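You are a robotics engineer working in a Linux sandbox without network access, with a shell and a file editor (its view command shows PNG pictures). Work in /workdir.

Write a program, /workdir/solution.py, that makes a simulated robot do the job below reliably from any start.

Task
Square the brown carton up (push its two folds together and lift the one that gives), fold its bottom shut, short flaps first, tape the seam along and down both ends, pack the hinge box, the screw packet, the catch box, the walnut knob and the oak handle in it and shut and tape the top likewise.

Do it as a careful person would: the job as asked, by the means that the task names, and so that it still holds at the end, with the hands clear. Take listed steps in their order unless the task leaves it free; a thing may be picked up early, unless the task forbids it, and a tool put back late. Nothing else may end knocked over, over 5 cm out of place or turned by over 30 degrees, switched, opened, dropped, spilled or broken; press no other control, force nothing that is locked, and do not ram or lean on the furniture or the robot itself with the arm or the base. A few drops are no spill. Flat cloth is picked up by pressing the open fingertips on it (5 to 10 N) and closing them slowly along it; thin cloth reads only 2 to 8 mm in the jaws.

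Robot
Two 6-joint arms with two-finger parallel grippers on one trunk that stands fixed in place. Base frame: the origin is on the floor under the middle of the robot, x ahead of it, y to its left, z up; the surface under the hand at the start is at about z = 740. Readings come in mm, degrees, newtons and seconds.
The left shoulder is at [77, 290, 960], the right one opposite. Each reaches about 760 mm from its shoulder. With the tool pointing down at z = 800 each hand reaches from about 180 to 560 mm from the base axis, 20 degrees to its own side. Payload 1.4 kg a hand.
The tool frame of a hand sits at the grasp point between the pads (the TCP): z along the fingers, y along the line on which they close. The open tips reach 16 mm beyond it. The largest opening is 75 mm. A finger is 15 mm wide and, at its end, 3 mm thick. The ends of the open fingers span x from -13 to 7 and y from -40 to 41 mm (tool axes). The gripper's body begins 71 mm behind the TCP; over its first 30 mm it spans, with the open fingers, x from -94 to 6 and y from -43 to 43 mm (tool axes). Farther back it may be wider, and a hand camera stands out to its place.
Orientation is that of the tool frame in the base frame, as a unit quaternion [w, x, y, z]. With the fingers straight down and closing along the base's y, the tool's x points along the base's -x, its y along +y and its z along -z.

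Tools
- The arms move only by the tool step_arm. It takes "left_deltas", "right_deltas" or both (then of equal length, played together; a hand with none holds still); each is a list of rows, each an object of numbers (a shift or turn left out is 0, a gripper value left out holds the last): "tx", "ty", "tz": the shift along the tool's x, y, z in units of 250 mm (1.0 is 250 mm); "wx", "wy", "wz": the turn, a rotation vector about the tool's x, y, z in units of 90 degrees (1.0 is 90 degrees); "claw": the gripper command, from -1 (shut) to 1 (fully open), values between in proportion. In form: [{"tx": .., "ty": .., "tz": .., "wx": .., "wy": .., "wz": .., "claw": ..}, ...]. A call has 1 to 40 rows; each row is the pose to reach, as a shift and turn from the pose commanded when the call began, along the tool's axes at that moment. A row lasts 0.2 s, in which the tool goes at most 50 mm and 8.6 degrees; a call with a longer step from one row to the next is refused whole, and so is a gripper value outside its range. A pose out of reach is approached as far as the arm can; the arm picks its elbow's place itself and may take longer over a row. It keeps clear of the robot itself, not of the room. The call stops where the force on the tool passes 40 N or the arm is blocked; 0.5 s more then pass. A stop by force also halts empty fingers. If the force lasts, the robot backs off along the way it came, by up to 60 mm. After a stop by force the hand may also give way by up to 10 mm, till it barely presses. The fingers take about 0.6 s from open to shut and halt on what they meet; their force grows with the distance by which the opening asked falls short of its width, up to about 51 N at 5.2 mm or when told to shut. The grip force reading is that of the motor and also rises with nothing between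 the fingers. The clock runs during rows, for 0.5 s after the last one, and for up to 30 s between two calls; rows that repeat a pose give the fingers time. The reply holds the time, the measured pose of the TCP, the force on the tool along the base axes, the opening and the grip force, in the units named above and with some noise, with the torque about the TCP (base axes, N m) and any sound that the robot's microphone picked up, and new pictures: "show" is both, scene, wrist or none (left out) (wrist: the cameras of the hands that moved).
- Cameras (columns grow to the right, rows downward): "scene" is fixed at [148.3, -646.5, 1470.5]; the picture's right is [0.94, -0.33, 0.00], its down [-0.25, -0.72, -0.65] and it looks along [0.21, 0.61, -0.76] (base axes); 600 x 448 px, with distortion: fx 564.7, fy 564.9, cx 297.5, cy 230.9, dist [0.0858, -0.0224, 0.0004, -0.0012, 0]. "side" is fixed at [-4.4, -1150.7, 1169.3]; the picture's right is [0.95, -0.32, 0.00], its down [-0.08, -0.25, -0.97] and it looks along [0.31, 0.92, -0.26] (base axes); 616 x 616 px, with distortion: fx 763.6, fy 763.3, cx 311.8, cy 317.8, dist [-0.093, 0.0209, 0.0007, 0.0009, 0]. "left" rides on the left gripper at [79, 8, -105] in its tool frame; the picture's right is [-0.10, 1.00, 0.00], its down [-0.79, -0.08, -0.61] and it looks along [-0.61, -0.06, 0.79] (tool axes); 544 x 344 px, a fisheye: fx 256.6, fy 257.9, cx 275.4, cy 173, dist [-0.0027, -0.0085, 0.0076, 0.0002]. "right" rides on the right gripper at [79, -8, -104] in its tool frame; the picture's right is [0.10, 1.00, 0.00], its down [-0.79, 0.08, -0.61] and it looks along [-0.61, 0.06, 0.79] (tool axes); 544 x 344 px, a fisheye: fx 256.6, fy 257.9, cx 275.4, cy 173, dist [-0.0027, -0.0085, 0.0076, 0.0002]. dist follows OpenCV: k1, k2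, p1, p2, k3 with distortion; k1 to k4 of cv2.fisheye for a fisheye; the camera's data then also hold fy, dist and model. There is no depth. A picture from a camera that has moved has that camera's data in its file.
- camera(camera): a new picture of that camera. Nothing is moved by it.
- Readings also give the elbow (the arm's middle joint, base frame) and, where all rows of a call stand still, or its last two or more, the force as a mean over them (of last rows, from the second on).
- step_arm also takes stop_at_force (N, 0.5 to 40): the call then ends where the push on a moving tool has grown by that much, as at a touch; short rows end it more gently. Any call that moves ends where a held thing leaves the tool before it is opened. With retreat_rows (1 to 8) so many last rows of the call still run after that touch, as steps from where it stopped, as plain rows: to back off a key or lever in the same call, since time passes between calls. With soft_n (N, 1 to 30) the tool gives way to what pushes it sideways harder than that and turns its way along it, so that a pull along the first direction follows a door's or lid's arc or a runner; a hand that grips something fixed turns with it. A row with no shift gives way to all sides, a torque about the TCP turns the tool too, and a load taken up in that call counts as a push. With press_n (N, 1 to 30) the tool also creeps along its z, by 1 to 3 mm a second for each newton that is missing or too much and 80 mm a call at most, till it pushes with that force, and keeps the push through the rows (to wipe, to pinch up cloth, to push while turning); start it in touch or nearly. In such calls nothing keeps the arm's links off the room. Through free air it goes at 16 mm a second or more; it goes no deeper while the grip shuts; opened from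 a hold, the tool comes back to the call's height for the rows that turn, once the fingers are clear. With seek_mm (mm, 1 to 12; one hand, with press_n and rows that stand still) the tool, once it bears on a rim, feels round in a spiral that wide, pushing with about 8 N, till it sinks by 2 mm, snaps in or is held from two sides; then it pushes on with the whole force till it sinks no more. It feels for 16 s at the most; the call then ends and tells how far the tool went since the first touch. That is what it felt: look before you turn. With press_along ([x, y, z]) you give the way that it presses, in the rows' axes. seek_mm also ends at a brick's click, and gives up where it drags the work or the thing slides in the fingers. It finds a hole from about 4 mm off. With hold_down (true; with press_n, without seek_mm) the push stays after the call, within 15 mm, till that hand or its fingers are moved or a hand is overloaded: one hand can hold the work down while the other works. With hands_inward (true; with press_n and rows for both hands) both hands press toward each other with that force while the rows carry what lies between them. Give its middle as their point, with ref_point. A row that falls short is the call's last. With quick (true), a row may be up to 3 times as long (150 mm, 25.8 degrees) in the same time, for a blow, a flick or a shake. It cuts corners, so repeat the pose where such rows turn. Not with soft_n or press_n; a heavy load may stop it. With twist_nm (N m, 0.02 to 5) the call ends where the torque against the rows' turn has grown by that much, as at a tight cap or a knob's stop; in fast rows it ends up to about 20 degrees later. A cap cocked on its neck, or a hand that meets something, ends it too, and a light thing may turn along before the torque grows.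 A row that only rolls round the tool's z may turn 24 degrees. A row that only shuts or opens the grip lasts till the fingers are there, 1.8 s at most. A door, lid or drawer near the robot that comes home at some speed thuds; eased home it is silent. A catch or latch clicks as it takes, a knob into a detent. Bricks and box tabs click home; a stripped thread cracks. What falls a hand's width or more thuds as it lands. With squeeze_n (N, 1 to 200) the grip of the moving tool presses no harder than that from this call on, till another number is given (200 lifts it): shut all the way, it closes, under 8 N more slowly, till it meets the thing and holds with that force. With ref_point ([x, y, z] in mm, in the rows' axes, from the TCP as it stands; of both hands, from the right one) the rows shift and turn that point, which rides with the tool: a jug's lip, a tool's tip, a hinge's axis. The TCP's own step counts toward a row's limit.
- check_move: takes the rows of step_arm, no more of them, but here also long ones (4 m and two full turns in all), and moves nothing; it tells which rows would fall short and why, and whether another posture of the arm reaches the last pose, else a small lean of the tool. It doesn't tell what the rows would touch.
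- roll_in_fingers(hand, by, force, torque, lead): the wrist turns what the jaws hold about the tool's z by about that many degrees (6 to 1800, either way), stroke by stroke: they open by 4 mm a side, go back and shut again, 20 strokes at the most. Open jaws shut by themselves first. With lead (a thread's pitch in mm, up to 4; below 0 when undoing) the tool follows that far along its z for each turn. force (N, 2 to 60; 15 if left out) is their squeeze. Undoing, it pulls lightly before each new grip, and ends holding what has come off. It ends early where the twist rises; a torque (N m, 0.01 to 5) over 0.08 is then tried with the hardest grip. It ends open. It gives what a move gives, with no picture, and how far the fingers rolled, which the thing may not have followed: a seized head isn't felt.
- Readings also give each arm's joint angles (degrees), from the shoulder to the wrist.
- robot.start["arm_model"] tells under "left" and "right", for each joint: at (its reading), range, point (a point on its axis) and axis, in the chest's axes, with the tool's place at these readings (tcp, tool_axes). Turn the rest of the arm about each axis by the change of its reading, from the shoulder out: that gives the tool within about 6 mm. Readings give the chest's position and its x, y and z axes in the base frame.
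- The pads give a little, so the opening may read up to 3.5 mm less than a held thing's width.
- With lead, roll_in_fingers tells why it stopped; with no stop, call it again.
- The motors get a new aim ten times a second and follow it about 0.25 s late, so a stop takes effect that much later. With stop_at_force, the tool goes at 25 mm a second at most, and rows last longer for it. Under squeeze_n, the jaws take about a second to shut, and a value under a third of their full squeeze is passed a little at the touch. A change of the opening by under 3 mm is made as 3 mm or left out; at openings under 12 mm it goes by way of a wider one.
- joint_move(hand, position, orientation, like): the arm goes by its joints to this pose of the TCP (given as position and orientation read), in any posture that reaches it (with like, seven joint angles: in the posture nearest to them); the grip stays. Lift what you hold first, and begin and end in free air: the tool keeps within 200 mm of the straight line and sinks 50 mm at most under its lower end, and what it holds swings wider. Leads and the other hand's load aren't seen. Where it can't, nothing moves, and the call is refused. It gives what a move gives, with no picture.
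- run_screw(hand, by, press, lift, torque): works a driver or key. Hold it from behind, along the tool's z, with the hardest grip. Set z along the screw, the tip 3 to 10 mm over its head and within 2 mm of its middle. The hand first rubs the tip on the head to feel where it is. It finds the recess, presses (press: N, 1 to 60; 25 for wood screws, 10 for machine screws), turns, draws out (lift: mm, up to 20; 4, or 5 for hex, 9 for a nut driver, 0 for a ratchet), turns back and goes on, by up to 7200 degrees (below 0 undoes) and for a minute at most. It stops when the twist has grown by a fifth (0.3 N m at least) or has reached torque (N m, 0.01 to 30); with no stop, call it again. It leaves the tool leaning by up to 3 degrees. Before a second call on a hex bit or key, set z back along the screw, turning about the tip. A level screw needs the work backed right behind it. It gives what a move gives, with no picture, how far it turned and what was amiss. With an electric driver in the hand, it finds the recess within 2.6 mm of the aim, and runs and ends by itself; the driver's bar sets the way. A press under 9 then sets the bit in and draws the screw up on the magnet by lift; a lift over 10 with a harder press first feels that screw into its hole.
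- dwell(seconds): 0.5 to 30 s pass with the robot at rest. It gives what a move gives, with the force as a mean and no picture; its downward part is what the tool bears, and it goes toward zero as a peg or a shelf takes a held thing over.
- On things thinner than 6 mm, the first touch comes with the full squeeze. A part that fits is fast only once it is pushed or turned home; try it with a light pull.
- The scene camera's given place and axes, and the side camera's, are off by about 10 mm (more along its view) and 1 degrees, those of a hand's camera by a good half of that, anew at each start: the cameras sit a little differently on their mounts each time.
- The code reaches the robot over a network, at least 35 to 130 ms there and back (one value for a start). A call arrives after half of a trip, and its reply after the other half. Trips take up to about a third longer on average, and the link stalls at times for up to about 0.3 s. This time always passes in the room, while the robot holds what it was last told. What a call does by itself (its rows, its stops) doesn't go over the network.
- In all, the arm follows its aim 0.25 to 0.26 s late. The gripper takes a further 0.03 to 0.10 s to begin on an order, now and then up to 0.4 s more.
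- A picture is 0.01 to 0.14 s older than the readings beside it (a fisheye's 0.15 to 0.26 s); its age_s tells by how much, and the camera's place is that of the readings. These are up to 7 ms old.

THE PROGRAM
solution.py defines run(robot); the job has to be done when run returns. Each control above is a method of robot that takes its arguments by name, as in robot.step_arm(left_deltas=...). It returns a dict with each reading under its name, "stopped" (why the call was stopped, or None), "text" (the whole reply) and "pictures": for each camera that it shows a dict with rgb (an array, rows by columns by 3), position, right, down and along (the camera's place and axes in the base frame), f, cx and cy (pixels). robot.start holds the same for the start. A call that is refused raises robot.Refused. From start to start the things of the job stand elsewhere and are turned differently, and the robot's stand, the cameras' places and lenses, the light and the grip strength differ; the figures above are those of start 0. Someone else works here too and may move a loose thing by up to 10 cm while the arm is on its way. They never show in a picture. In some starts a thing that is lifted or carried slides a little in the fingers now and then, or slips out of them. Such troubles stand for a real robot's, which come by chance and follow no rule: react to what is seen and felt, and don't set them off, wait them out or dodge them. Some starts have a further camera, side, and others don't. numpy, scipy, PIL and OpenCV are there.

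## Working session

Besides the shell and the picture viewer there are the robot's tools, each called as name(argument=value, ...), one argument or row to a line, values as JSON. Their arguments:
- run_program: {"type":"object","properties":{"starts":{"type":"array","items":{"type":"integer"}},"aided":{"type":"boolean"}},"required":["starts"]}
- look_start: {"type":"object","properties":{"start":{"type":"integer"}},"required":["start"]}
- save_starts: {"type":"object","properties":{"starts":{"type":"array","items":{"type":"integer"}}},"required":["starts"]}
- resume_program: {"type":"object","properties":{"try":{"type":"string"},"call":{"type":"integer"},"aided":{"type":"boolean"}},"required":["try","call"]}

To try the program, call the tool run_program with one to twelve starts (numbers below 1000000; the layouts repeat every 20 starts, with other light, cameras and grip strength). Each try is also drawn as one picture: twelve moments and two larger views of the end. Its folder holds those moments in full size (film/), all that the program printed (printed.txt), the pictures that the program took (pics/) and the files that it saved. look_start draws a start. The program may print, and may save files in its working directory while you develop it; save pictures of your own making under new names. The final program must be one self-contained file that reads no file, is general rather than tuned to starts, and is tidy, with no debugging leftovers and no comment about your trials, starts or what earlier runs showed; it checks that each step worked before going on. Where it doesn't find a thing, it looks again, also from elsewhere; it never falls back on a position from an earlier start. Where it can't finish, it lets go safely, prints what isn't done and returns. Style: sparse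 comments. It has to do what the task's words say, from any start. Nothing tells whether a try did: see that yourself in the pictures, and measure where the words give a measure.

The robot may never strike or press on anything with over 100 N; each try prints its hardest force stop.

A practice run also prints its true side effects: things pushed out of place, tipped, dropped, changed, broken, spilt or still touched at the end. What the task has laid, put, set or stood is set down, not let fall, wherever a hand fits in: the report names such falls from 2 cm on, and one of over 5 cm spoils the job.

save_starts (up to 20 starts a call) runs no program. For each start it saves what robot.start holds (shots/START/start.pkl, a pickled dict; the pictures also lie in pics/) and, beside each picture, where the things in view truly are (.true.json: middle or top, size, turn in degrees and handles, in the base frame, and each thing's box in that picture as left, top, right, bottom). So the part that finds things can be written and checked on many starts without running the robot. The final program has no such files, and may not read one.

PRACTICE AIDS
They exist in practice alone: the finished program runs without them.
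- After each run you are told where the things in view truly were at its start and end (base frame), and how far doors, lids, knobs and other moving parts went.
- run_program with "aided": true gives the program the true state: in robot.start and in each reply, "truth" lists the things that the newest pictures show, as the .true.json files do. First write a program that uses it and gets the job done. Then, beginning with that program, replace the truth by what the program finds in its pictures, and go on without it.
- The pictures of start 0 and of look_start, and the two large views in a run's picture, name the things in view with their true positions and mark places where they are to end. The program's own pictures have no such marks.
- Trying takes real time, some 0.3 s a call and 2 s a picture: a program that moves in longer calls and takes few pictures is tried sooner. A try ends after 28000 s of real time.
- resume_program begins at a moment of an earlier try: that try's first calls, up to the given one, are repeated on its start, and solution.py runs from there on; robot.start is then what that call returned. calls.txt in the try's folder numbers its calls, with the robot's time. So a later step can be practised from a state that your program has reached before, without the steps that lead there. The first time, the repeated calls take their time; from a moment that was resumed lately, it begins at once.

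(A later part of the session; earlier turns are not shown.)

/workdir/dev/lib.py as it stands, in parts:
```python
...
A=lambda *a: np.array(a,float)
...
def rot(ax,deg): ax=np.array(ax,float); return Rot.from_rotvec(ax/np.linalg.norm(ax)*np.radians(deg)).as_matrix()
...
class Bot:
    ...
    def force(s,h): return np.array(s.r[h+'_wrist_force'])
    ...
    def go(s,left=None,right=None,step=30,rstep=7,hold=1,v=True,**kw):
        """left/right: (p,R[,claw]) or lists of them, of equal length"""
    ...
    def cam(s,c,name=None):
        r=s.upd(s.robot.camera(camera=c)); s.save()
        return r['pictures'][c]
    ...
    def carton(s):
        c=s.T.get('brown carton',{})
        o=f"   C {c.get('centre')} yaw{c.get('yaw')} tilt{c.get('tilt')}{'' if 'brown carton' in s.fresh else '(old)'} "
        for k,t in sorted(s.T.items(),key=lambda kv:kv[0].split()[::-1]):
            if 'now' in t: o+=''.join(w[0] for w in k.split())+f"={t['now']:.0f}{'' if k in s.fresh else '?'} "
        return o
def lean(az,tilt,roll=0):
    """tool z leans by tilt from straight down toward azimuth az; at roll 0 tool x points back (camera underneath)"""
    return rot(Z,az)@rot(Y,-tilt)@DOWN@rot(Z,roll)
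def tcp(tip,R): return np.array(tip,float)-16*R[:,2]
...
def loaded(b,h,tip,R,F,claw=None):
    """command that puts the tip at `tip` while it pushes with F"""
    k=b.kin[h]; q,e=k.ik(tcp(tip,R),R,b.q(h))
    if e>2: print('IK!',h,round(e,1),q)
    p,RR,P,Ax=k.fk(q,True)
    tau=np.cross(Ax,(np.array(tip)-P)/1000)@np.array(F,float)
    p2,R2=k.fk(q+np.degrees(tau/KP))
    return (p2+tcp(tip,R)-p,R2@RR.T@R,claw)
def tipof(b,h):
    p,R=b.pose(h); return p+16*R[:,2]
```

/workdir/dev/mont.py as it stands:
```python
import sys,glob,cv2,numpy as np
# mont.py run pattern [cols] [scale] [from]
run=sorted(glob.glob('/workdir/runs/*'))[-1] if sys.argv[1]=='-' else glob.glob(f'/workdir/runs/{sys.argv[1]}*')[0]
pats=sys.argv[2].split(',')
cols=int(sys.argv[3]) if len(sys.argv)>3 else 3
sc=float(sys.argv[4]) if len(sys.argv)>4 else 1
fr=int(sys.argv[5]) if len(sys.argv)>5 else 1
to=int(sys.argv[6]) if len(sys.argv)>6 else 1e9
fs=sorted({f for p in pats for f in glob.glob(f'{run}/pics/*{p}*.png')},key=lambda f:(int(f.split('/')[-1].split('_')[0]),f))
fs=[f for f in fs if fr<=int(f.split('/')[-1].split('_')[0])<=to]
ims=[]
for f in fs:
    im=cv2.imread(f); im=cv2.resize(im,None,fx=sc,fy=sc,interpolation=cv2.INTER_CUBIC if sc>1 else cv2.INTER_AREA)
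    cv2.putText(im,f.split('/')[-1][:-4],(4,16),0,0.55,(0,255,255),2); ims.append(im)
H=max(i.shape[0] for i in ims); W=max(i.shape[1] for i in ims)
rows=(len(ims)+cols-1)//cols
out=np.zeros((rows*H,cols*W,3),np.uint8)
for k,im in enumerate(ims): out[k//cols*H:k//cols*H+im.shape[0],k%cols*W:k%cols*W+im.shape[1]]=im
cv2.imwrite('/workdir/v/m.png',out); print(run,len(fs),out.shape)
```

resume_program(
  try="007_start1",
  call=4,
  aided=true,
)

```text
start 1: the program ran to its end; ended at 35 s after 18 calls; force stops 0; side effects: none; picture: runs/009_start1/film.png
truly, at the start (base frame, mm): brown carton middle [423.0, -116.0, 742.0], turned -93.0 degrees; hinge box middle [612.0, 183.0, 761.0], turned -51.0 degrees; brown carton inside top [381.0, -114.0, 808.0], turned -93.0 degrees; screw packet middle [549.0, 113.0, 763.0], turned -40.0 degrees; catch box middle [477.0, 187.0, 759.0], turned -47.0 degrees; walnut knob middle [535.0, 262.0, 765.0], turned -135.0 degrees; oak handle middle [441.0, 288.0, 760.0], turned -129.0 degrees; brown carton front bottom flap middle [342.0, -112.0, 742.0], turned to 0.0 degrees (shut 90.0, open 0.0); brown carton left bottom flap middle [347.0, -82.0, 748.0], turned to 0.0 degrees (shut 90.0, open 0.0); brown carton back bottom flap middle [335.0, -241.0, 750.0], turned to 0.0 degrees (shut 90.0, open 0.0); brown carton left wall middle [424.0, -86.0, 748.0], turned to 2.0 degrees (shut 90.0, open 0.0); brown carton back wall middle [417.0, -245.0, 750.0], turned to 178.0 degrees (shut 90.0, open 0.0); brown carton right bottom flap middle [338.0, -272.0, 744.0], turned to -0.0 degrees (shut 90.0, open 0.0); brown carton right wall middle [415.0, -276.0, 744.0], turned to 2.0 degrees (shut 90.0,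 open 0.0); brown carton left top flap middle [502.0, -89.0, 748.0], turned to 0.0 degrees (shut 90.0, open 0.0); brown carton front top flap middle [504.0, -120.0, 742.0], turned to 0.0 degrees (shut 90.0, open 0.0)
truly, at the end (base frame, mm): hinge box middle [612.0, 183.0, 761.0], turned -51.0 degrees; brown carton inside top [412.0, -106.0, 808.0], turned -110.0 degrees; screw packet middle [549.0, 113.0, 763.0], turned -40.0 degrees; catch box middle [477.0, 187.0, 759.0], turned -47.0 degrees; walnut knob middle [535.0, 262.0, 765.0], turned -135.0 degrees; oak handle middle [441.0, 288.0, 760.0], turned -129.0 degrees; brown carton back wall middle [406.0, -242.0, 750.0], turned to 178.0 degrees (shut 90.0, open 0.0); brown carton right wall middle [396.0, -271.0, 744.0], turned to 2.0 degrees (shut 90.0, open 0.0); brown carton left wall middle [461.0, -92.0, 748.0], turned to 2.0 degrees (shut 90.0, open 0.0); brown carton front top flap middle [527.0, -148.0, 742.0], turned to 1.0 degrees (shut 90.0, open 0.0); brown carton right top flap middle [468.0, -297.0, 744.0], turned to 0.1 degrees (shut 90.0, open 0.0); brown carton left top flap middle [534.0, -119.0, 748.0], turned to -0.6 degrees (shut 90.0, open 0.0); brown carton back top flap middle [482.0, -270.0, 750.0], turned to 0.1 degrees (shut 90.0, open 0.0); brown carton right bottom flap middle [323.0, -244.0, 744.0], turned to 0.1 degrees (shut 90.0, open 0.0); brown carton back bottom flap middle [330.0, -214.0, 750.0], turned to 0.1 degrees (shut 90.0, open 0.0); brown carton front bottom flap middle [375.0, -92.0, 742.0], turned to 0.7 degrees (shut 90.0, open 0.0)
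truly, parts that move: brown carton front bottom flap turns from 90 (shut) to 0 (open) degrees: 0 at the start, 0 to 0.7 on the way, 0.7 at the end; brown carton left bottom flap turns from 90 (shut) to 0 (open) degrees: 0 at the start, -0.4 to 0 on the way, -0.4 at the end; brown carton back bottom flap turns from 90 (shut) to 0 (open) degrees: 0 at the start, 0 to 0.1 on the way, 0.1 at the end; brown carton left wall turns from 90 (shut) to 0 (open) degrees: 2 at the start, 2 to 2 on the way, 2 at the end; brown carton back wall turns from 90 (shut) to 0 (open) degrees: 178 at the start, 178 to 178 on the way, 178 at the end; brown carton right bottom flap turns from 90 (shut) to 0 (open) degrees: -0 at the start, -0 to 0.1 on the way, 0.1 at the end; brown carton right wall turns from 90 (shut) to 0 (open) degrees: 2 at the start, 2 to 2 on the way, 2 at the end; brown carton left top flap turns from 90 (shut) to 0 (open) degrees: 0 at the start, -0.6 to 0 on the way, -0.6 at the end
25.1 -16.3] er[-7.8 -3.4  2.8] F[  1.7 -13.1   2.6] o0.0 g35.1 q[-22  55  87  53  52 -24] 
12    C [427.0, -118.0, 742.0] yaw-94.0 tilt0 bbf=0? fbf=0 lbf=0 rbf=-0 ftf=0 ltf=0 rtf=-0 bw=178 lw=2 rw=2 
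9 go l p[430.4 -23.2 761.8] e[ -7.6  41.1 -10.2] er[10.1  1.2 -0.4] F[ 3.3 10.2 -1. ] o0.0 g35.2 q[37 66 52 55 81 14] | r p[ 408.6 -343.3  766.9] e[  2.1 -24.6 -19.1] er[-7.8 -3.2  2.9] F[ -0.2 -13.4  -1.5] o0.0 g35.3 q[-22  54  87  54  52 -24] 
12    C [426.0, -117.0, 744.0] yaw-94.0 tilt1 bbf=0? fbf=0 lbf=0 rbf=-0 ftf=0 ltf=0 rtf=-0 bw=178 lw=2 rw=2 
11 go l p[435.6 -26.8 764.8] e[ -6.1  59.5 -17. ] er[15.3  0.4  0.3] F[-0.8 18.9 -0.8] o0.0 g35.1 q[37 66 52 54 82 15] | r p[ 404.8 -341.5  774.7] e[ -0.2 -34.8 -25.7] er[-10.9  -3.8   4.3] F[ -0.6 -17.3  -0.8] o0.0 g34.8 q[-22  53  87  57  52 -24] 
18    C [430.0, -117.0, 748.0] yaw-96.0 tilt3 bbf=0? fbf=0 lbf=0 rbf=-0 ftf=0 ltf=0 rtf=-0 bw=178 lw=2 rw=2 
13 go l p[438.5 -28.6 765. ] e[ -5.5  75.4 -26.4] er[19.3  0.5  1.1] F[ 7.1 19.  -2. ] o0.0 g35.3 q[37 66 52 53 82 15] | r p[ 401.8 -338.9  779.5] e[ -2.5 -41.5 -34.1] er[-13.8  -4.4   5.7] F[ -2.1 -22.   -0.4] o0.0 g35.6 q[-22  52  87  57  52 -23] 
23    C [431.0, -117.0, 749.0] yaw-98.0 tilt4 bbf=0? fbf=0 lbf=0 rbf=-0 ftf=0 ltf=-0 rtf=-0 bw=178 lw=2 rw=2 
15 go l p[442.8 -30.6 766.9] e[ -2.8  90.3 -35.2] er[23.3 -0.   2.2] F[ 1.5 29.6 -1.3] o0.0 g35.2 q[37 66 52 52 82 15] | r p[ 399.3 -336.5  781.6] e[ -4.5 -47.9 -40.6] er[-16.2  -4.8   7.3] F[ -5.8 -27.1   1.4] o0.0 g34.9 q[-21  53  87  59  52 -23] 
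28    C [435.0, -116.0, 752.0] yaw-99.0 tilt4 bbf=0? fbf=0 lbf=0 rbf=-0 ftf=1 ltf=-0 rtf=-0 bw=178 lw=2 rw=2 
17 go l p[472.7 -31.4 770.1] e[ 26.4 105.5 -43.9] er[28.2 -7.2  5.1] F[-1.9  0.5  0.8] o0.0 g35.8 q[37 66 51 48 87 14] | r p[ 375.8 -339.5  782.5] e[-27.9 -59.1 -48.6] er[-20.4  -0.9  12.4] F[ 2.4 -0.7 -1.3] o0.0 g35.1 q[-21  53  87  64  56 -24] stops so far: 1 ; stopped in row 6 (left hand): the arm was blocked (hand on something outside); the commanded pose is now the measured one
33    C [451.0, -120.0, 742.0] yaw-110.0 tilt0 bbf=0? fbf=1 lbf=-0 rbf=0 ftf=1 ltf=-1 rtf=0 bw=178 lw=2 rw=2 
19 go l p[ 448.  -156.3  832.5] e[ 1.7 -7.2  8.4] er[-3.4  0.6  0.5] F[-2.3  2.4  0.3] o0.0 g35.4 q[39 64 52 28 56 25] | r p[ 409.6 -270.7  846.9] e[5.6 3.6 8.6] er[ 2.5 -0.3 -1.7] F[-2.6  1.2  0.4] o0.0 g35.5 q[-19  53  87  68  28 -16] stops so far: 1
37    C [451.0, -120.0, 742.0] yaw-110.0 tilt0 bbf=0 fbf=1? lbf=-0? rbf=0 btf=0 ftf=1 ltf=-1 rtf=0 bw=178 lw=2 rw=2
```

```bash
cd /workdir; cat > solution.py <<'EOF'
import sys; sys.path.insert(0,'/workdir/dev')
from lib import *
def run(robot):
    b=Bot(robot)
    c=b.T['brown carton']; C=A(*c['centre'][:2],740); yaw=c['yaw']
    u=rot(Z,yaw)@X; v=np.cross(Z,u)
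    P=lambda a,bb,z: C+a*u+bb*v+z*Z
    RL=lean(yaw,30,-90); RR=lean(yaw+180,25,90)
    b.go(left=(tcp(P(-112,0,60),RL),RL,0),right=(tcp(P(240,0,60),RR),RR,0),v=0)
    b.go(left=(tcp(P(-112,0,-10),RL),RL,0),step=5,stop_at_force=6)
    b.go(right=(tcp(P(240,0,-10),RR),RR,0),step=5,stop_at_force=6)
    zl=tipof(b,'left')[2]-740; zr=tipof(b,'right')[2]-740
    print(zl,zr)
    for F,dz,ln in [(5,0,25),(12,1,25),(20,6,25)]+[(24,10,l) for l in (20,15,10,5,0,-5,-10)]:
        RR=lean(yaw+180,ln,90)
        b.go(left=loaded(b,'left',P(-95,0,zl),RL,F*u),right=loaded(b,'right',P(222,0,zr+dz),RR,-F*u),step=4,rstep=1,v=0)
        b.cam('side'); print(F,ln,b.force('left'),b.force('right'),b.carton()[:45],b.T['right wall']['now'])
        if b.T['right wall']['now']>10: break
    b.cam('right');b.cam('left')
EOF
```

```text
(no output)
```

run_program(
  starts=[1],
  aided=true,
)

```text
start 1: the program ran to its end; ended at 31 s after 25 calls; force stops 0; side effects: none; picture: runs/010_start1/film.png
truly, at the start (base frame, mm): brown carton middle [423.0, -116.0, 742.0], turned -93.0 degrees; hinge box middle [612.0, 183.0, 761.0], turned -51.0 degrees; brown carton inside top [381.0, -114.0, 808.0], turned -93.0 degrees; screw packet middle [549.0, 113.0, 763.0], turned -40.0 degrees; catch box middle [477.0, 187.0, 759.0], turned -47.0 degrees; walnut knob middle [535.0, 262.0, 765.0], turned -135.0 degrees; oak handle middle [441.0, 288.0, 760.0], turned -129.0 degrees; brown carton front bottom flap middle [342.0, -112.0, 742.0], turned to 0.0 degrees (shut 90.0, open 0.0); brown carton left bottom flap middle [347.0, -82.0, 748.0], turned to 0.0 degrees (shut 90.0, open 0.0); brown carton back bottom flap middle [335.0, -241.0, 750.0], turned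 to 0.0 degrees (shut 90.0, open 0.0); brown carton left wall middle [424.0, -86.0, 748.0], turned to 2.0 degrees (shut 90.0, open 0.0); brown carton back wall middle [417.0, -245.0, 750.0], turned to 178.0 degrees (shut 90.0, open 0.0); brown carton right bottom flap middle [338.0, -272.0, 744.0], turned to -0.0 degrees (shut 90.0, open 0.0); brown carton right wall middle [415.0, -276.0, 744.0], turned to 2.0 degrees (shut 90.0, open 0.0); brown carton left top flap middle [502.0, -89.0, 748.0], turned to 0.0 degrees (shut 90.0, open 0.0); brown carton front top flap middle [504.0, -120.0, 742.0], turned to 0.0 degrees (shut 90.0, open 0.0)
truly, at the end (base frame, mm): brown carton middle [426.0, -73.0, 742.0], turned -95.0 degrees; hinge box middle [612.0, 183.0, 761.0], turned -51.0 degrees; brown carton inside top [384.0, -69.0, 808.0], turned -95.0 degrees; screw packet middle [549.0, 113.0, 763.0], turned -40.0 degrees; catch box middle [477.0, 187.0, 759.0], turned -47.0 degrees; walnut knob middle [535.0, 262.0, 765.0], turned -135.0 degrees; brown carton right wall middle [411.0, -232.0, 744.0], turned to 2.0 degrees (shut 90.0, open 0.0); brown carton left wall middle [429.0, -43.0, 748.0], turned to 2.0 degrees (shut 90.0, open 0.0); brown carton back wall middle [414.0, -202.0, 750.0], turned to 178.0 degrees (shut 90.0, open 0.0); brown carton right top flap middle [488.0, -239.0, 744.0], turned to -0.0 degrees (shut 90.0, open 0.0); brown carton left top flap middle [506.0, -50.0, 748.0], turned to 0.0 degrees (shut 90.0, open 0.0); brown carton front top flap middle [507.0, -80.0, 742.0], turned to 0.1 degrees (shut 90.0, open 0.0); brown carton right bottom flap middle [334.0, -225.0, 744.0], turned to -0.0 degrees (shut 90.0, open 0.0); brown carton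 back top flap middle [495.0, -210.0, 750.0], turned to 0.0 degrees (shut 90.0, open 0.0); brown carton left bottom flap middle [352.0, -35.0, 748.0], turned to 0.0 degrees (shut 90.0, open 0.0); brown carton front bottom flap middle [345.0, -65.0, 742.0], turned to 0.0 degrees (shut 90.0, open 0.0)
truly, parts that move: brown carton front bottom flap turns from 90 (shut) to 0 (open) degrees: 0 at the start, 0 to 0 on the way, 0 at the end; brown carton left bottom flap turns from 90 (shut) to 0 (open) degrees: 0 at the start, 0 to 0 on the way, 0 at the end; brown carton back bottom flap turns from 90 (shut) to 0 (open) degrees: 0 at the start, 0 to 0 on the way, 0 at the end; brown carton left wall turns from 90 (shut) to 0 (open) degrees: 2 at the start, 2 to 2 on the way, 2 at the end; brown carton back wall turns from 90 (shut) to 0 (open) degrees: 178 at the start, 178 to 178 on the way, 178 at the end; brown carton right bottom flap turns from 90 (shut) to 0 (open) degrees: -0 at the start, -0 to -0 on the way, -0 at the end; brown carton right wall turns from 90 (shut) to 0 (open) degrees: 2 at the start, 2 to 2 on the way, 2 at the end; brown carton left top flap turns from 90 (shut) to 0 (open) degrees: 0 at the start, 0 to 0 on the way, 0 at the end
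2 go l p[428.6   2.4 759.1] e[-0.7 -1.4 15.2] er[-0.5  0.3 -0.2] F[ 1.3 -0.3  0.1] o0.0 g35.6 q[27 56 80 31 62 28] stopped in row 14 (left hand): the force on the tool changed by as much as was asked; the commanded pose now lies on the row's line, as far along as the tool got
3 go r p[ 411.8 -363.1  758.3] e[ 1.7 -0.7 13.8] er[ 0.1 -0.1 -0.2] F[ 1.3 -0.4  0.5] o0.0 g35.1 q[-19  49  91  47  66 -18] stopped in row 14 (right hand): the force on the tool changed by as much as was asked; the commanded pose now lies on the row's line, as far along as the tool got
5.334104251503163 3.807748067605985
5 25 [-0.3  6.3  2.1] [ 1.  -7.7  2.2]    C [423.0, -116.0, 742.0] yaw-93.0 tilt0 bb 2.0
12 25 [-2.4 11.8  0.1] [ -1.  -10.4  -0.2]    C [424.0, -116.0, 742.0] yaw-93.0 tilt0 bb 2.0
20 25 [-1.3 19.2 -0.4] [ -0.4 -19.2  -0.3]    C [425.0, -116.0, 743.0] yaw-93.0 tilt1 bb 2.0
24 20 [ 2.1 -1.6 -0.4] [ 1.8 -0.8 -0.8]    C [426.0, -73.0, 742.0] yaw-95.0 tilt0 bbf 2.0
24 15 [ 1.9 -0.6  0. ] [ 1.5 -1.6 -1.4]    C [426.0, -73.0, 742.0] yaw-95.0 tilt0 bbf 2.0
24 10 [ 2.1 -0.8 -1.1] [ 1.7 -0.3 -0.6]    C [426.0, -73.0, 742.0] yaw-95.0 tilt0 bbf 2.0
24 5 [ 0.9 -0.3 -0.2] [ 1.2 -0.2 -1.1]    C [426.0, -73.0, 742.0] yaw-95.0 tilt0 bbf 2.0
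24 0 [ 1.4 -1.   0.5] [ 1.  -0.1 -0.1]    C [426.0, -73.0, 742.0] yaw-95.0 tilt0 bbf 2.0
24 -5 [ 1.8  0.  -0.9] [-1.9 -0.3  0. ]    C [426.0, -73.0, 742.0] yaw-95.0 tilt0 bbf 2.0
24 -10 [ 1.3 -1.1 -0.6] [-0.7 -0.4  0. ]    C [426.0, -73.0, 742.0] yaw-95.0 tilt0 bbf 2.0
```

```bash
cd /workdir; cat > solution.py <<'EOF'
import sys; sys.path.insert(0,'/workdir/dev')
from lib import *
def run(robot):
    b=Bot(robot,('010_start1',3))
    c=b.T['brown carton']; C=A(*c['centre'][:2],740); yaw=c['yaw']
    u=rot(Z,yaw)@X; v=np.cross(Z,u)
    P=lambda a,bb,z: C+a*u+bb*v+z*Z
    RL=lean(yaw,30,-90); RR=lean(yaw+180,25,90)
    zl=tipof(b,'left')[2]-740; zr=tipof(b,'right')[2]-740
    for F,dz,ln in [(0,2,25),(5,0,25),(12,1,25),(20,6,25)]+[(24,10,l) for l in (20,15,10,5,0,-5,-10)]:
        RR=lean(yaw+180,ln,90)
        b.go(left=loaded(b,'left',P(-95,0,zl),RL,F*u-(F*0.4)*Z),right=loaded(b,'right',P(222,0,zr+dz),RR,-F*u),step=4,rstep=1,v=0)
        b.cam('side'); print(F,ln,b.force('left'),b.force('right'),tipof(b,'left'),tipof(b,'right'),b.carton()[:45],b.T['right wall']['now'])
        if F==20 or ln in(10,0): b.cam('right');b.cam('left')
        if b.T['right wall']['now']>10: break
EOF
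```

```text
(no output)
```

resume_program(
  try="010_start1",
  call=3,
  aided=true,
)

```text
start 1: the program ran to its end; ended at 33 s after 28 calls; force stops 0; side effects: fit carton is still touched; fit carton back is still touched; picture: runs/011_start1/film.png
truly, at the start (base frame, mm): brown carton middle [423.0, -116.0, 742.0], turned -93.0 degrees; hinge box middle [612.0, 183.0, 761.0], turned -51.0 degrees; brown carton inside top [381.0, -114.0, 808.0], turned -93.0 degrees; screw packet middle [549.0, 113.0, 763.0], turned -40.0 degrees; catch box middle [477.0, 187.0, 759.0], turned -47.0 degrees; walnut knob middle [535.0, 262.0, 765.0], turned -135.0 degrees; oak handle middle [441.0, 288.0, 760.0], turned -129.0 degrees; brown carton front bottom flap middle [342.0, -112.0, 742.0], turned to 0.0 degrees (shut 90.0, open 0.0); brown carton left bottom flap middle [347.0, -82.0, 748.0], turned to 0.0 degrees (shut 90.0, open 0.0); brown carton back bottom flap middle [335.0, -241.0, 750.0], turned to 0.0 degrees (shut 90.0, open 0.0); brown carton left wall middle [424.0, -86.0, 748.0], turned to 2.0 degrees (shut 90.0, open 0.0); brown carton back wall middle [417.0, -245.0, 750.0], turned to 178.0 degrees (shut 90.0, open 0.0); brown carton right bottom flap middle [338.0, -272.0, 744.0], turned to -0.0 degrees (shut 90.0, open 0.0); brown carton right wall middle [415.0, -276.0, 744.0], turned to 2.0 degrees (shut 90.0, open 0.0); brown carton left top flap middle [502.0, -89.0, 748.0], turned to 0.0 degrees (shut 90.0, open 0.0); brown carton front top flap middle [504.0, -120.0, 742.0], turned to 0.0 degrees (shut 90.0, open 0.0)
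truly, at the end (base frame, mm): brown carton middle [424.0, -115.0, 746.0], turned -93.0 degrees; hinge box middle [612.0, 183.0, 761.0], turned -51.0 degrees; brown carton inside top [382.0, -110.0, 812.0], turned -93.0 degrees; screw packet middle [549.0, 113.0, 763.0], turned -40.0 degrees; catch box middle [477.0, 187.0, 759.0], turned -47.0 degrees; brown carton right wall middle [416.0, -274.0, 754.0], turned to 2.0 degrees (shut 90.0, open 0.0); brown carton left wall middle [426.0, -84.0, 751.0], turned to 2.0 degrees (shut 90.0, open 0.0); brown carton back wall middle [418.0, -244.0, 759.0], turned to 178.0 degrees (shut 90.0, open 0.0); brown carton right bottom flap middle [339.0, -270.0, 754.0], turned to -0.0 degrees (shut 90.0, open 0.0); brown carton left top flap middle [503.0, -88.0, 751.0], turned to 0.0 degrees (shut 90.0, open 0.0); brown carton right top flap middle [494.0, -278.0, 755.0], turned to -0.0 degrees (shut 90.0, open 0.0); brown carton left bottom flap middle [348.0, -81.0, 751.0], turned to 0.0 degrees (shut 90.0, open 0.0); brown carton back bottom flap middle [337.0, -240.0, 759.0], turned to 0.0 degrees (shut 90.0, open 0.0); brown carton back top flap middle [499.0, -248.0, 760.0], turned to 0.0 degrees (shut 90.0, open 0.0); brown carton front bottom flap middle [343.0, -111.0, 746.0], turned to 0.1 degrees (shut 90.0, open 0.0); blue tape gun middle [438.0, -567.0, 769.0], turned 22.0 degrees
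truly, parts that move: brown carton front bottom flap turns from 90 (shut) to 0 (open) degrees: 0 at the start, 0 to 0.1 on the way, 0.1 at the end; brown carton left bottom flap turns from 90 (shut) to 0 (open) degrees: 0 at the start, 0 to 0 on the way, 0 at the end; brown carton back bottom flap turns from 90 (shut) to 0 (open) degrees: 0 at the start, 0 to 0 on the way, 0 at the end; brown carton left wall turns from 90 (shut) to 0 (open) degrees: 2 at the start, 2 to 2 on the way, 2 at the end; brown carton back wall turns from 90 (shut) to 0 (open) degrees: 178 at the start, 178 to 178 on the way, 178 at the end; brown carton right bottom flap turns from 90 (shut) to 0 (open) degrees: -0 at the start, -0 to -0 on the way, -0 at the end; brown carton right wall turns from 90 (shut) to 0 (open) degrees: 2 at the start, 2 to 2 on the way, 2 at the end; brown carton left top flap turns from 90 (shut) to 0 (open) degrees: 0 at the start, 0 to 0 on the way, 0 at the end
0 25 [ 0.2  0.1 -0.2] [ 2.5 -0.5  0.2] [428.3 -20.7 745.8] [ 410.3 -338.8  744.3]    C [423.0, -116.0, 742.0] yaw-93.0 tilt0 bb 2.0
5 25 [-1.4  4.3  2.2] [ 1.8 -4.9  1.2] [429.  -22.6 745.5] [ 410.  -334.6  743.9]    C [424.0, -115.0, 742.0] yaw-93.0 tilt0 bb 2.0
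12 25 [-0.8  9.6  4. ] [  0.1 -11.4   0. ] [428.4 -24.5 745.8] [ 407.7 -332.   745.4]    C [423.0, -115.0, 742.0] yaw-93.0 tilt0 bb 2.0
20 25 [-0.6 16.6  6.6] [ -2.1 -16.8   0.4] [427.5 -26.5 746.3] [ 405.1 -329.7  749.3]    C [422.0, -115.0, 743.0] yaw-94.0 tilt1 bb 2.0
24 20 [ 2.4 21.5 10.5] [ -0.2 -22.3  -1.4] [427.2 -27.2 746.3] [ 404.3 -328.1  752.1]    C [422.0, -114.0, 744.0] yaw-94.0 tilt1 bb 2.0
24 15 [ 2.2 21.   9.9] [ -0.2 -23.5  -1. ] [427.2 -27.2 746.3] [ 404.5 -328.6  753.1]    C [422.0, -114.0, 745.0] yaw-94.0 tilt1 bb 2.0
24 10 [ 2.7 20.6 11.2] [ -0.7 -21.6  -0.3] [427.2 -27.2 746.3] [ 405.6 -329.4  752.5]    C [423.0, -114.0, 745.0] yaw-94.0 tilt1 bb 2.0
24 5 [ 2.5 20.7  9.1] [  0.  -23.4   0.8] [427.2 -27.2 746.3] [ 408.  -330.4  752.9]    C [423.0, -114.0, 745.0] yaw-93.0 tilt2 bb 2.0
24 0 [ 1.9 20.3 10.3] [ -2.  -23.3   2. ] [427.2 -27.2 746.3] [ 409.5 -331.7  753.9]    C [424.0, -115.0, 746.0] yaw-93.0 tilt2 bb 2.0
24 -5 [ 2.8 20.7  9.2] [ -3.3 -23.7   1.7] [427.2 -27.2 746.3] [ 410.  -332.8  753.7]    C [424.0, -114.0, 746.0] yaw-93.0 tilt2 bb 2.0
24 -10 [ 1.7 20.5  8.8] [ -3.2 -23.8   1. ] [427.2 -27.2 746.3] [ 411.6 -334.4  754.4]    C [424.0, -115.0, 746.0] yaw-93.0 tilt2 bb 2.0
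```

```bash
cd /workdir; python3 dev/mont.py - right,left 2 1.2
```

```text
/workdir/runs/011_start1 6 (1239, 1306, 3)
```

View /workdir/v/m.png

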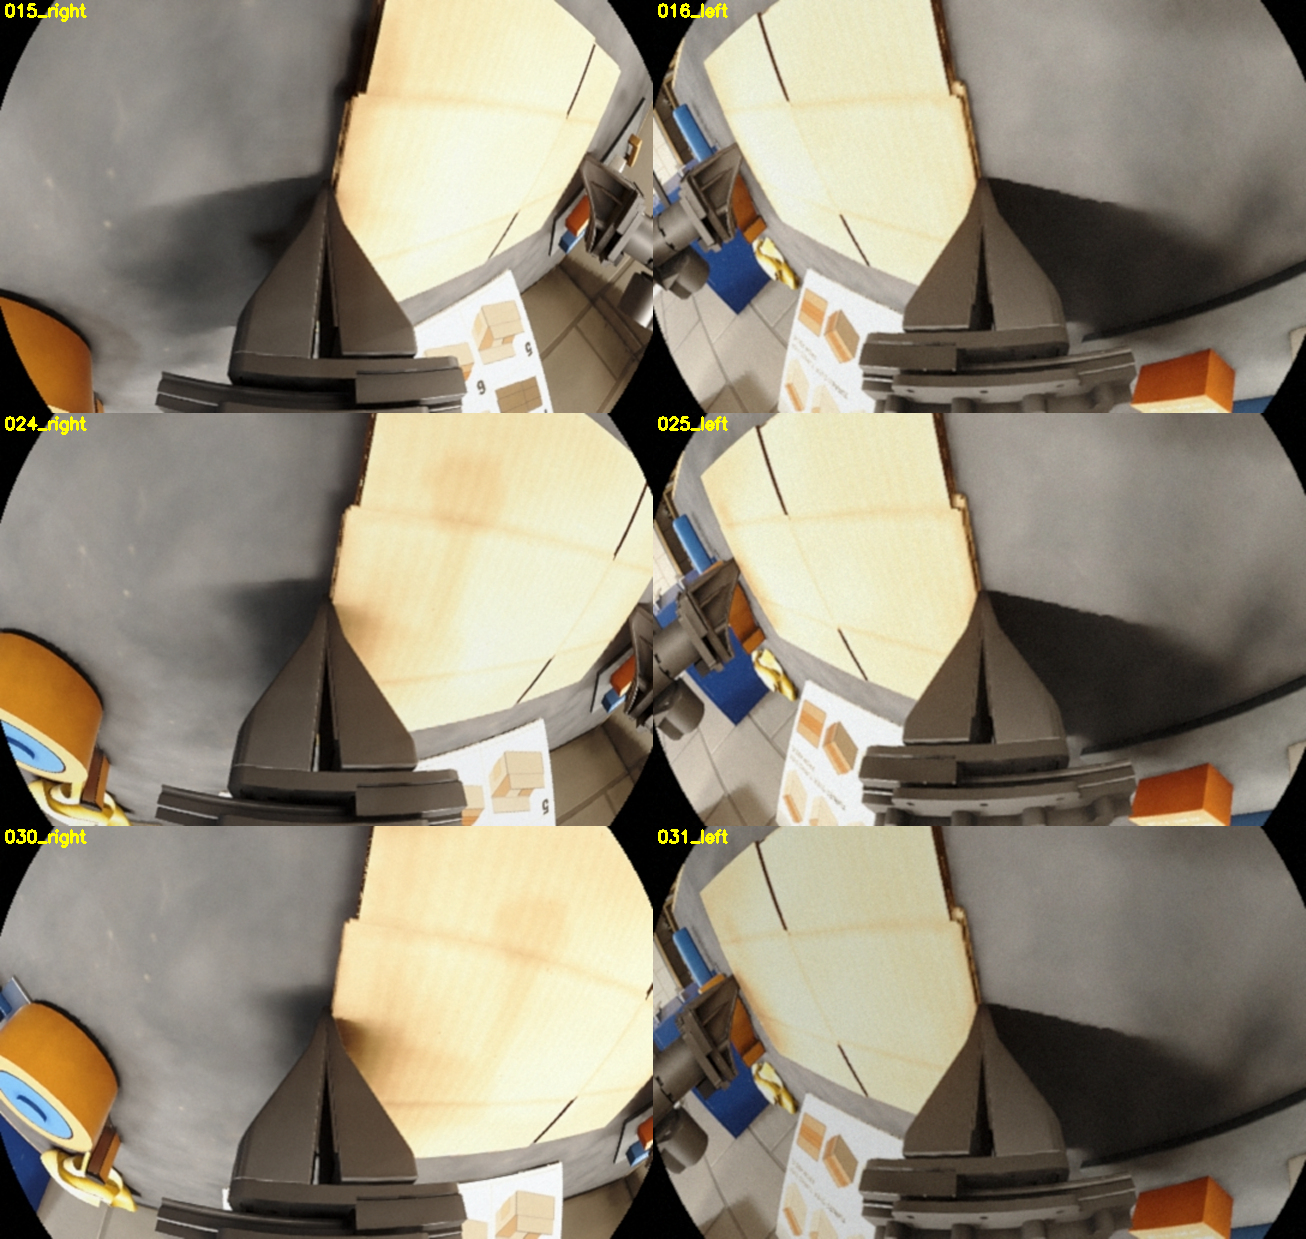

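```bash
cd /workdir; python3 -c "
import cv2,numpy as np
a=cv2.imread('runs/004_start0/pics/005_left.png')[150:200,190:370]
b=cv2.imread('runs/011_start1/pics/015_right.png')[60:180,250:340]
c=cv2.imread('runs/011_start1/pics/016_left.png')[60:180,220:310]
f=lambda x,s:cv2.resize(x,None,fx=s,fy=s,interpolation=cv2.INTER_CUBIC)
cv2.imwrite('v/a.png',np.vstack([f(a,6),np.hstack([f(b,6),f(c,6)])]))
"
```

```text
(no output)
```

View /workdir/v/a.png

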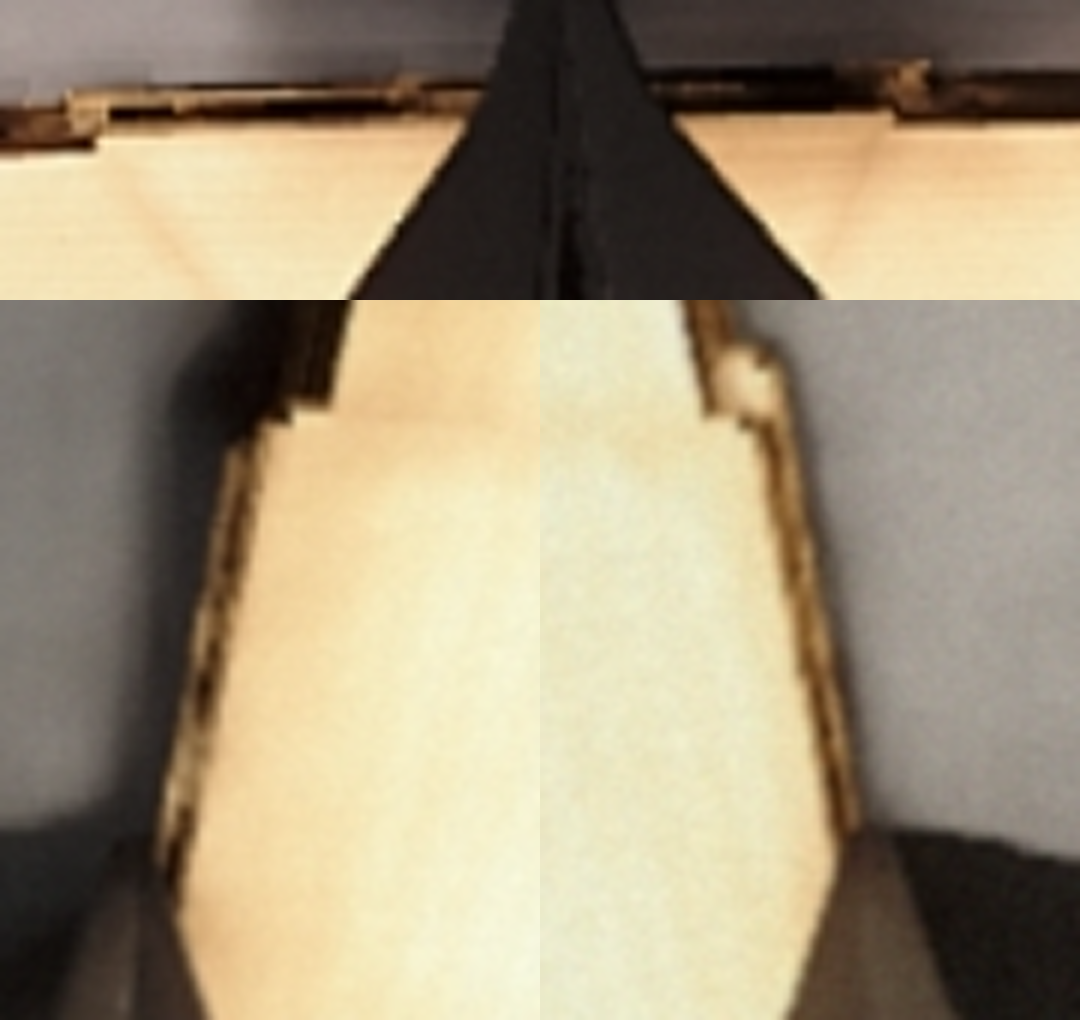

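```bash
cd /workdir; cat > solution.py <<'EOF'
import sys; sys.path.insert(0,'/workdir/dev')
from lib import *
def run(robot):
    b=Bot(robot)
    def fr():
        c=b.T['brown carton']; C=A(*c['centre'][:2],740); yaw=c['yaw']
        u=rot(Z,yaw)@X; v=np.cross(Z,u)
        return yaw,u,lambda a,bb,z: C+a*u+bb*v+z*Z
    yaw,u,P=fr()
    RL=lean(yaw,42,-90); RR=lean(yaw+180,42,90)
    b.go(left=(tcp(P(-112,0,60),RL),RL,0),right=(tcp(P(240,0,60),RR),RR,0),v=0)
    b.go(left=(tcp(P(-112,0,-10),RL),RL,0),step=5,stop_at_force=6)
    b.go(right=(tcp(P(240,0,-10),RR),RR,0),step=5,stop_at_force=6)
    zl=tipof(b,'left')[2]-740; zr=tipof(b,'right')[2]-740
    print(zl,zr)
    for h in (2,4,6,8):
      yaw,u,P=fr()
      for F,dz,du in [(0,1,8),(0,0,0),(6,0,0),(12,1,0),(20,4,0),(28,8,0),(35,10,0),(10,5,0)]:
        b.go(left=loaded(b,'left',P(-95-du,0,zl),RL,F*u-(F*0.25)*Z),right=loaded(b,'right',P(222+du,0,zr+dz+h),RR,-F*u),step=5,rstep=2,v=0)
        if F in (12,28,35):
            b.cam('side'); print(h,F,b.force('left'),b.force('right'),tipof(b,'left'),tipof(b,'right'),b.carton()[:45],b.T['right wall']['now'])
        if b.T['right wall']['now']>10: return
      b.cam('side')
EOF
```

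```text
(no output)
```

run_program(
  starts=[1],
  aided=true,
)

```text
start 1: the program ran to its end; ended at 72 s after 51 calls; force stops 0; side effects: fit carton is still touched; fit carton right is still touched; fit carton back is still touched; fit carton left bottom is still touched; fit carton front bottom is still touched; picture: runs/012_start1/film.png
truly, at the start (base frame, mm): brown carton middle [423.0, -116.0, 742.0], turned -93.0 degrees; hinge box middle [612.0, 183.0, 761.0], turned -51.0 degrees; brown carton inside top [381.0, -114.0, 808.0], turned -93.0 degrees; screw packet middle [549.0, 113.0, 763.0], turned -40.0 degrees; catch box middle [477.0, 187.0, 759.0], turned -47.0 degrees; walnut knob middle [535.0, 262.0, 765.0], turned -135.0 degrees; oak handle middle [441.0, 288.0, 760.0], turned -129.0 degrees; brown carton front bottom flap middle [342.0, -112.0, 742.0], turned to 0.0 degrees (shut 90.0, open 0.0); brown carton left bottom flap middle [347.0, -82.0, 748.0], turned to 0.0 degrees (shut 90.0, open 0.0); brown carton back bottom flap middle [335.0, -241.0, 750.0], turned to 0.0 degrees (shut 90.0, open 0.0); brown carton left wall middle [424.0, -86.0, 748.0], turned to 2.0 degrees (shut 90.0, open 0.0); brown carton back wall middle [417.0, -245.0, 750.0], turned to 178.0 degrees (shut 90.0, open 0.0); brown carton right bottom flap middle [338.0, -272.0, 744.0], turned to -0.0 degrees (shut 90.0, open 0.0); brown carton right wall middle [415.0, -276.0, 744.0], turned to 2.0 degrees (shut 90.0, open 0.0); brown carton left top flap middle [502.0, -89.0, 748.0], turned to 0.0 degrees (shut 90.0, open 0.0); brown carton front top flap middle [504.0, -120.0, 742.0], turned to 0.0 degrees (shut 90.0, open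 0.0)
truly, at the end (base frame, mm): brown carton middle [460.0, -123.0, 742.0], turned -107.0 degrees; hinge box middle [612.0, 183.0, 761.0], turned -51.0 degrees; brown carton inside top [420.0, -110.0, 808.0], turned -107.0 degrees; screw packet middle [549.0, 113.0, 763.0], turned -40.0 degrees; catch box middle [477.0, 187.0, 759.0], turned -47.0 degrees; oak handle middle [441.0, 288.0, 760.0], turned -129.0 degrees; brown carton left bottom flap middle [395.0, -70.0, 752.0], turned to -1.4 degrees (shut 90.0, open 0.0); brown carton right wall middle [413.0, -275.0, 748.0], turned to 5.3 degrees (shut 90.0, open 0.0); brown carton left wall middle [469.0, -93.0, 752.0], turned to 5.2 degrees (shut 90.0, open 0.0); brown carton back wall middle [422.0, -246.0, 758.0], turned to 174.7 degrees (shut 90.0, open 0.0); brown carton front bottom flap middle [383.0, -98.0, 742.0], turned to -0.0 degrees (shut 90.0, open 0.0); brown carton right bottom flap middle [339.0, -252.0, 748.0], turned to 0.2 degrees (shut 90.0, open 0.0); brown carton back top flap middle [499.0, -270.0, 758.0], turned to 0.0 degrees (shut 90.0, open 0.0); brown carton back bottom flap middle [344.0, -222.0, 758.0], turned to 0.0 degrees (shut 90.0, open 0.0); brown carton left top flap middle [543.0, -117.0, 752.0], turned to 0.0 degrees (shut 90.0, open 0.0); brown carton front top flap middle [538.0, -147.0, 742.0], turned to 0.0 degrees (shut 90.0, open 0.0)
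truly, parts that move: brown carton front bottom flap turns from 90 (shut) to 0 (open) degrees: 0 at the start, 0 to 0.4 on the way, -0 at the end; brown carton left bottom flap turns from 90 (shut) to 0 (open) degrees: 0 at the start, -1.4 to 0 on the way, -1.4 at the end; brown carton back bottom flap turns from 90 (shut) to 0 (open) degrees: 0 at the start, 0 to 0 on the way, 0 at the end; brown carton left wall turns from 90 (shut) to 0 (open) degrees: 2 at the start, 2 to 8.1 on the way, 5.2 at the end; brown carton back wall turns from 90 (shut) to 0 (open) degrees: 178 at the start, 171.9 to 178 on the way, 174.7 at the end; brown carton right bottom flap turns from 90 (shut) to 0 (open) degrees: -0 at the start, -0 to 0.2 on the way, 0.2 at the end; brown carton right wall turns from 90 (shut) to 0 (open) degrees: 2 at the start, 2 to 8.1 on the way, 5.3 at the end; brown carton left top flap turns from 90 (shut) to 0 (open) degrees: 0 at the start, 0 to 0 on the way, 0 at the end
2 go l p[427.8   5.3 758.2] e[-1.6 -1.2 16.3] er[-0.6  0.5 -0.1] F[-2.   0.5  0.2] o0.0 g35.6 q[24 56 86 20 50 27] stopped in row 13 (left hand): the force on the tool changed by as much as was asked; the commanded pose now lies on the row's line, as far along as the tool got
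3 go r p[ 411.6 -366.3  759.9] e[ 1.7  0.1 18. ] er[ 0.2  0.5 -0.2] F[ 1.6 -1.  -1.6] o0.0 g35.4 q[-25  59  80  60  52 -28] stopped in row 13 (right hand): the force on the tool changed by as much as was asked; the commanded pose now lies on the row's line, as far along as the tool got
6.646020865394917 8.044584572623421
2 12 [-1.8 11.3  2.1] [-1.8 -9.3  0.7] [428.9 -24.3 748.5] [ 408.1 -332.6  752.6]    C [423.0, -115.0, 742.0] yaw-93.0 tilt0 bb 2.0
2 28 [ 0.  24.4  4.8] [ -1.6 -25.1   1.6] [427.8 -27.4 749.7] [ 403.5 -327.7  760.5]    C [422.0, -115.0, 742.0] yaw-94.0 tilt0 bb 4.7
2 35 [-0.9 31.1  6.1] [ -3.1 -31.    2.8] [426.9 -28.7 750. ] [ 401.7 -324.8  763.3]    C [422.0, -115.0, 742.0] yaw-94.0 tilt0 bb 5.9
4 12 [1.5 9.9 2.5] [  0.1 -10.5   0.8] [431.3 -23.9 748.7] [ 405.2 -331.8  753.2]    C [423.0, -115.0, 742.0] yaw-94.0 tilt0 bb 2.0
4 28 [-0.2 25.4  5.9] [ -1.  -26.4   1. ] [429.5 -26.8 749.5] [ 401.4 -326.4  762.1]    C [422.0, -114.0, 742.0] yaw-95.0 tilt0 bb 5.3
4 35 [ 3.1 28.6  7.2] [  0.1 -32.5   2.3] [429.2 -28.2 750.1] [ 399.5 -323.3  766.6]    C [422.0, -114.0, 742.0] yaw-95.0 tilt0 bb 7.3
6 12 [-1.1 10.7  0.6] [  1.1 -10.6  -0.9] [431.6 -22.9 748.7] [ 400.9 -330.4  754.6]    C [423.0, -114.0, 742.0] yaw-96.0 tilt0 bb 2.2
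6 28 [ 4.1 22.8  6.3] [ -2.  -23.1   1.1] [429.5 -25.9 749.8] [ 397.7 -324.9  764.8]    C [421.0, -113.0, 742.0] yaw-96.0 tilt0 bb 6.1
6 35 [ 2.9 30.6  8.4] [ -3.3 -30.8   3.1] [429.1 -27.2 749.3] [ 396.4 -322.5  767.7]    C [421.0, -113.0, 742.0] yaw-97.0 tilt0 bb 7.4
8 12 [-0.7 10.4  3.3] [-3.4 -8.1  0.1] [431.9 -21.4 748.3] [ 395.4 -330.8  757.2]    C [460.0, -123.0, 742.0] yaw-107.0 tilt0 b 3.4
8 28 [ 1.2 24.8  6.1] [ -1.9 -23.8  -0.2] [430.2 -24.8 749.1] [ 395.  -326.6  765. ]    C [460.0, -123.0, 742.0] yaw-107.0 tilt0 b 6.2
8 35 [ 2.4 31.   8.1] [ -3.1 -30.6   2.9] [429.7 -26.5 750. ] [ 393.2 -324.   768.8]    C [460.0, -123.0, 742.0] yaw-107.0 tilt0 b 8.1
```

```bash
cd /workdir; cat > solution.py <<'EOF'
import sys; sys.path.insert(0,'/workdir/dev')
from lib import *
def run(robot):
    b=Bot(robot,('012_start1',11))
    def fr():
        c=b.T['brown carton']; C=A(*c['centre'][:2],740); yaw=c['yaw']
        u=rot(Z,yaw)@X; v=np.cross(Z,u)
        return yaw,u,lambda a,bb,z: C+a*u+bb*v+z*Z
    yaw,u,P=fr()
    RL=lean(yaw,42,-90); RR=lean(yaw+180,42,90)
    zl=6.6; zr=8
    def at(th,F):
        t=np.radians(th); d=A(189+130*np.cos(t),130*np.sin(t)); d/=np.linalg.norm(d); f=F*(d[0]*u+d[1]*Z)
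        return loaded(b,'left',P(-95,0,zl),RL,f*A(1,1,0)-3*Z),loaded(b,'right',P(92+130*np.cos(t),0,zr+130*np.sin(t)),RR,-f)
    for seq in ([(7,22),(10,15),(15,10)],[(22,7),(30,5)],[(40,4),(50,4),(60,4)],[(70,4),(80,4),(90,4)]):
        w=[at(*s) for s in seq]
        b.go(left=[x[0] for x in w],right=[x[1] for x in w],step=6,rstep=2,v=0)
        b.cam('side'); print(seq[-1],b.force('left'),b.force('right'),b.carton())
    for th in (90,100,110,120):
        if th>90:
            w=at(th,4); b.go(left=w[0],right=w[1],step=6,v=0); b.cam('side'); print(th,b.force('left'),b.force('right'),b.carton())
        b.go(right=[at(a,0)[1] for a in (80,65,50,35)],step=10,v=0); b.cam('side'); print('  back',b.carton())
        b.go(right=[at(a,0)[1] for a in (50,65,80,90)],step=10,v=0)
EOF
```

```text
(no output)
```

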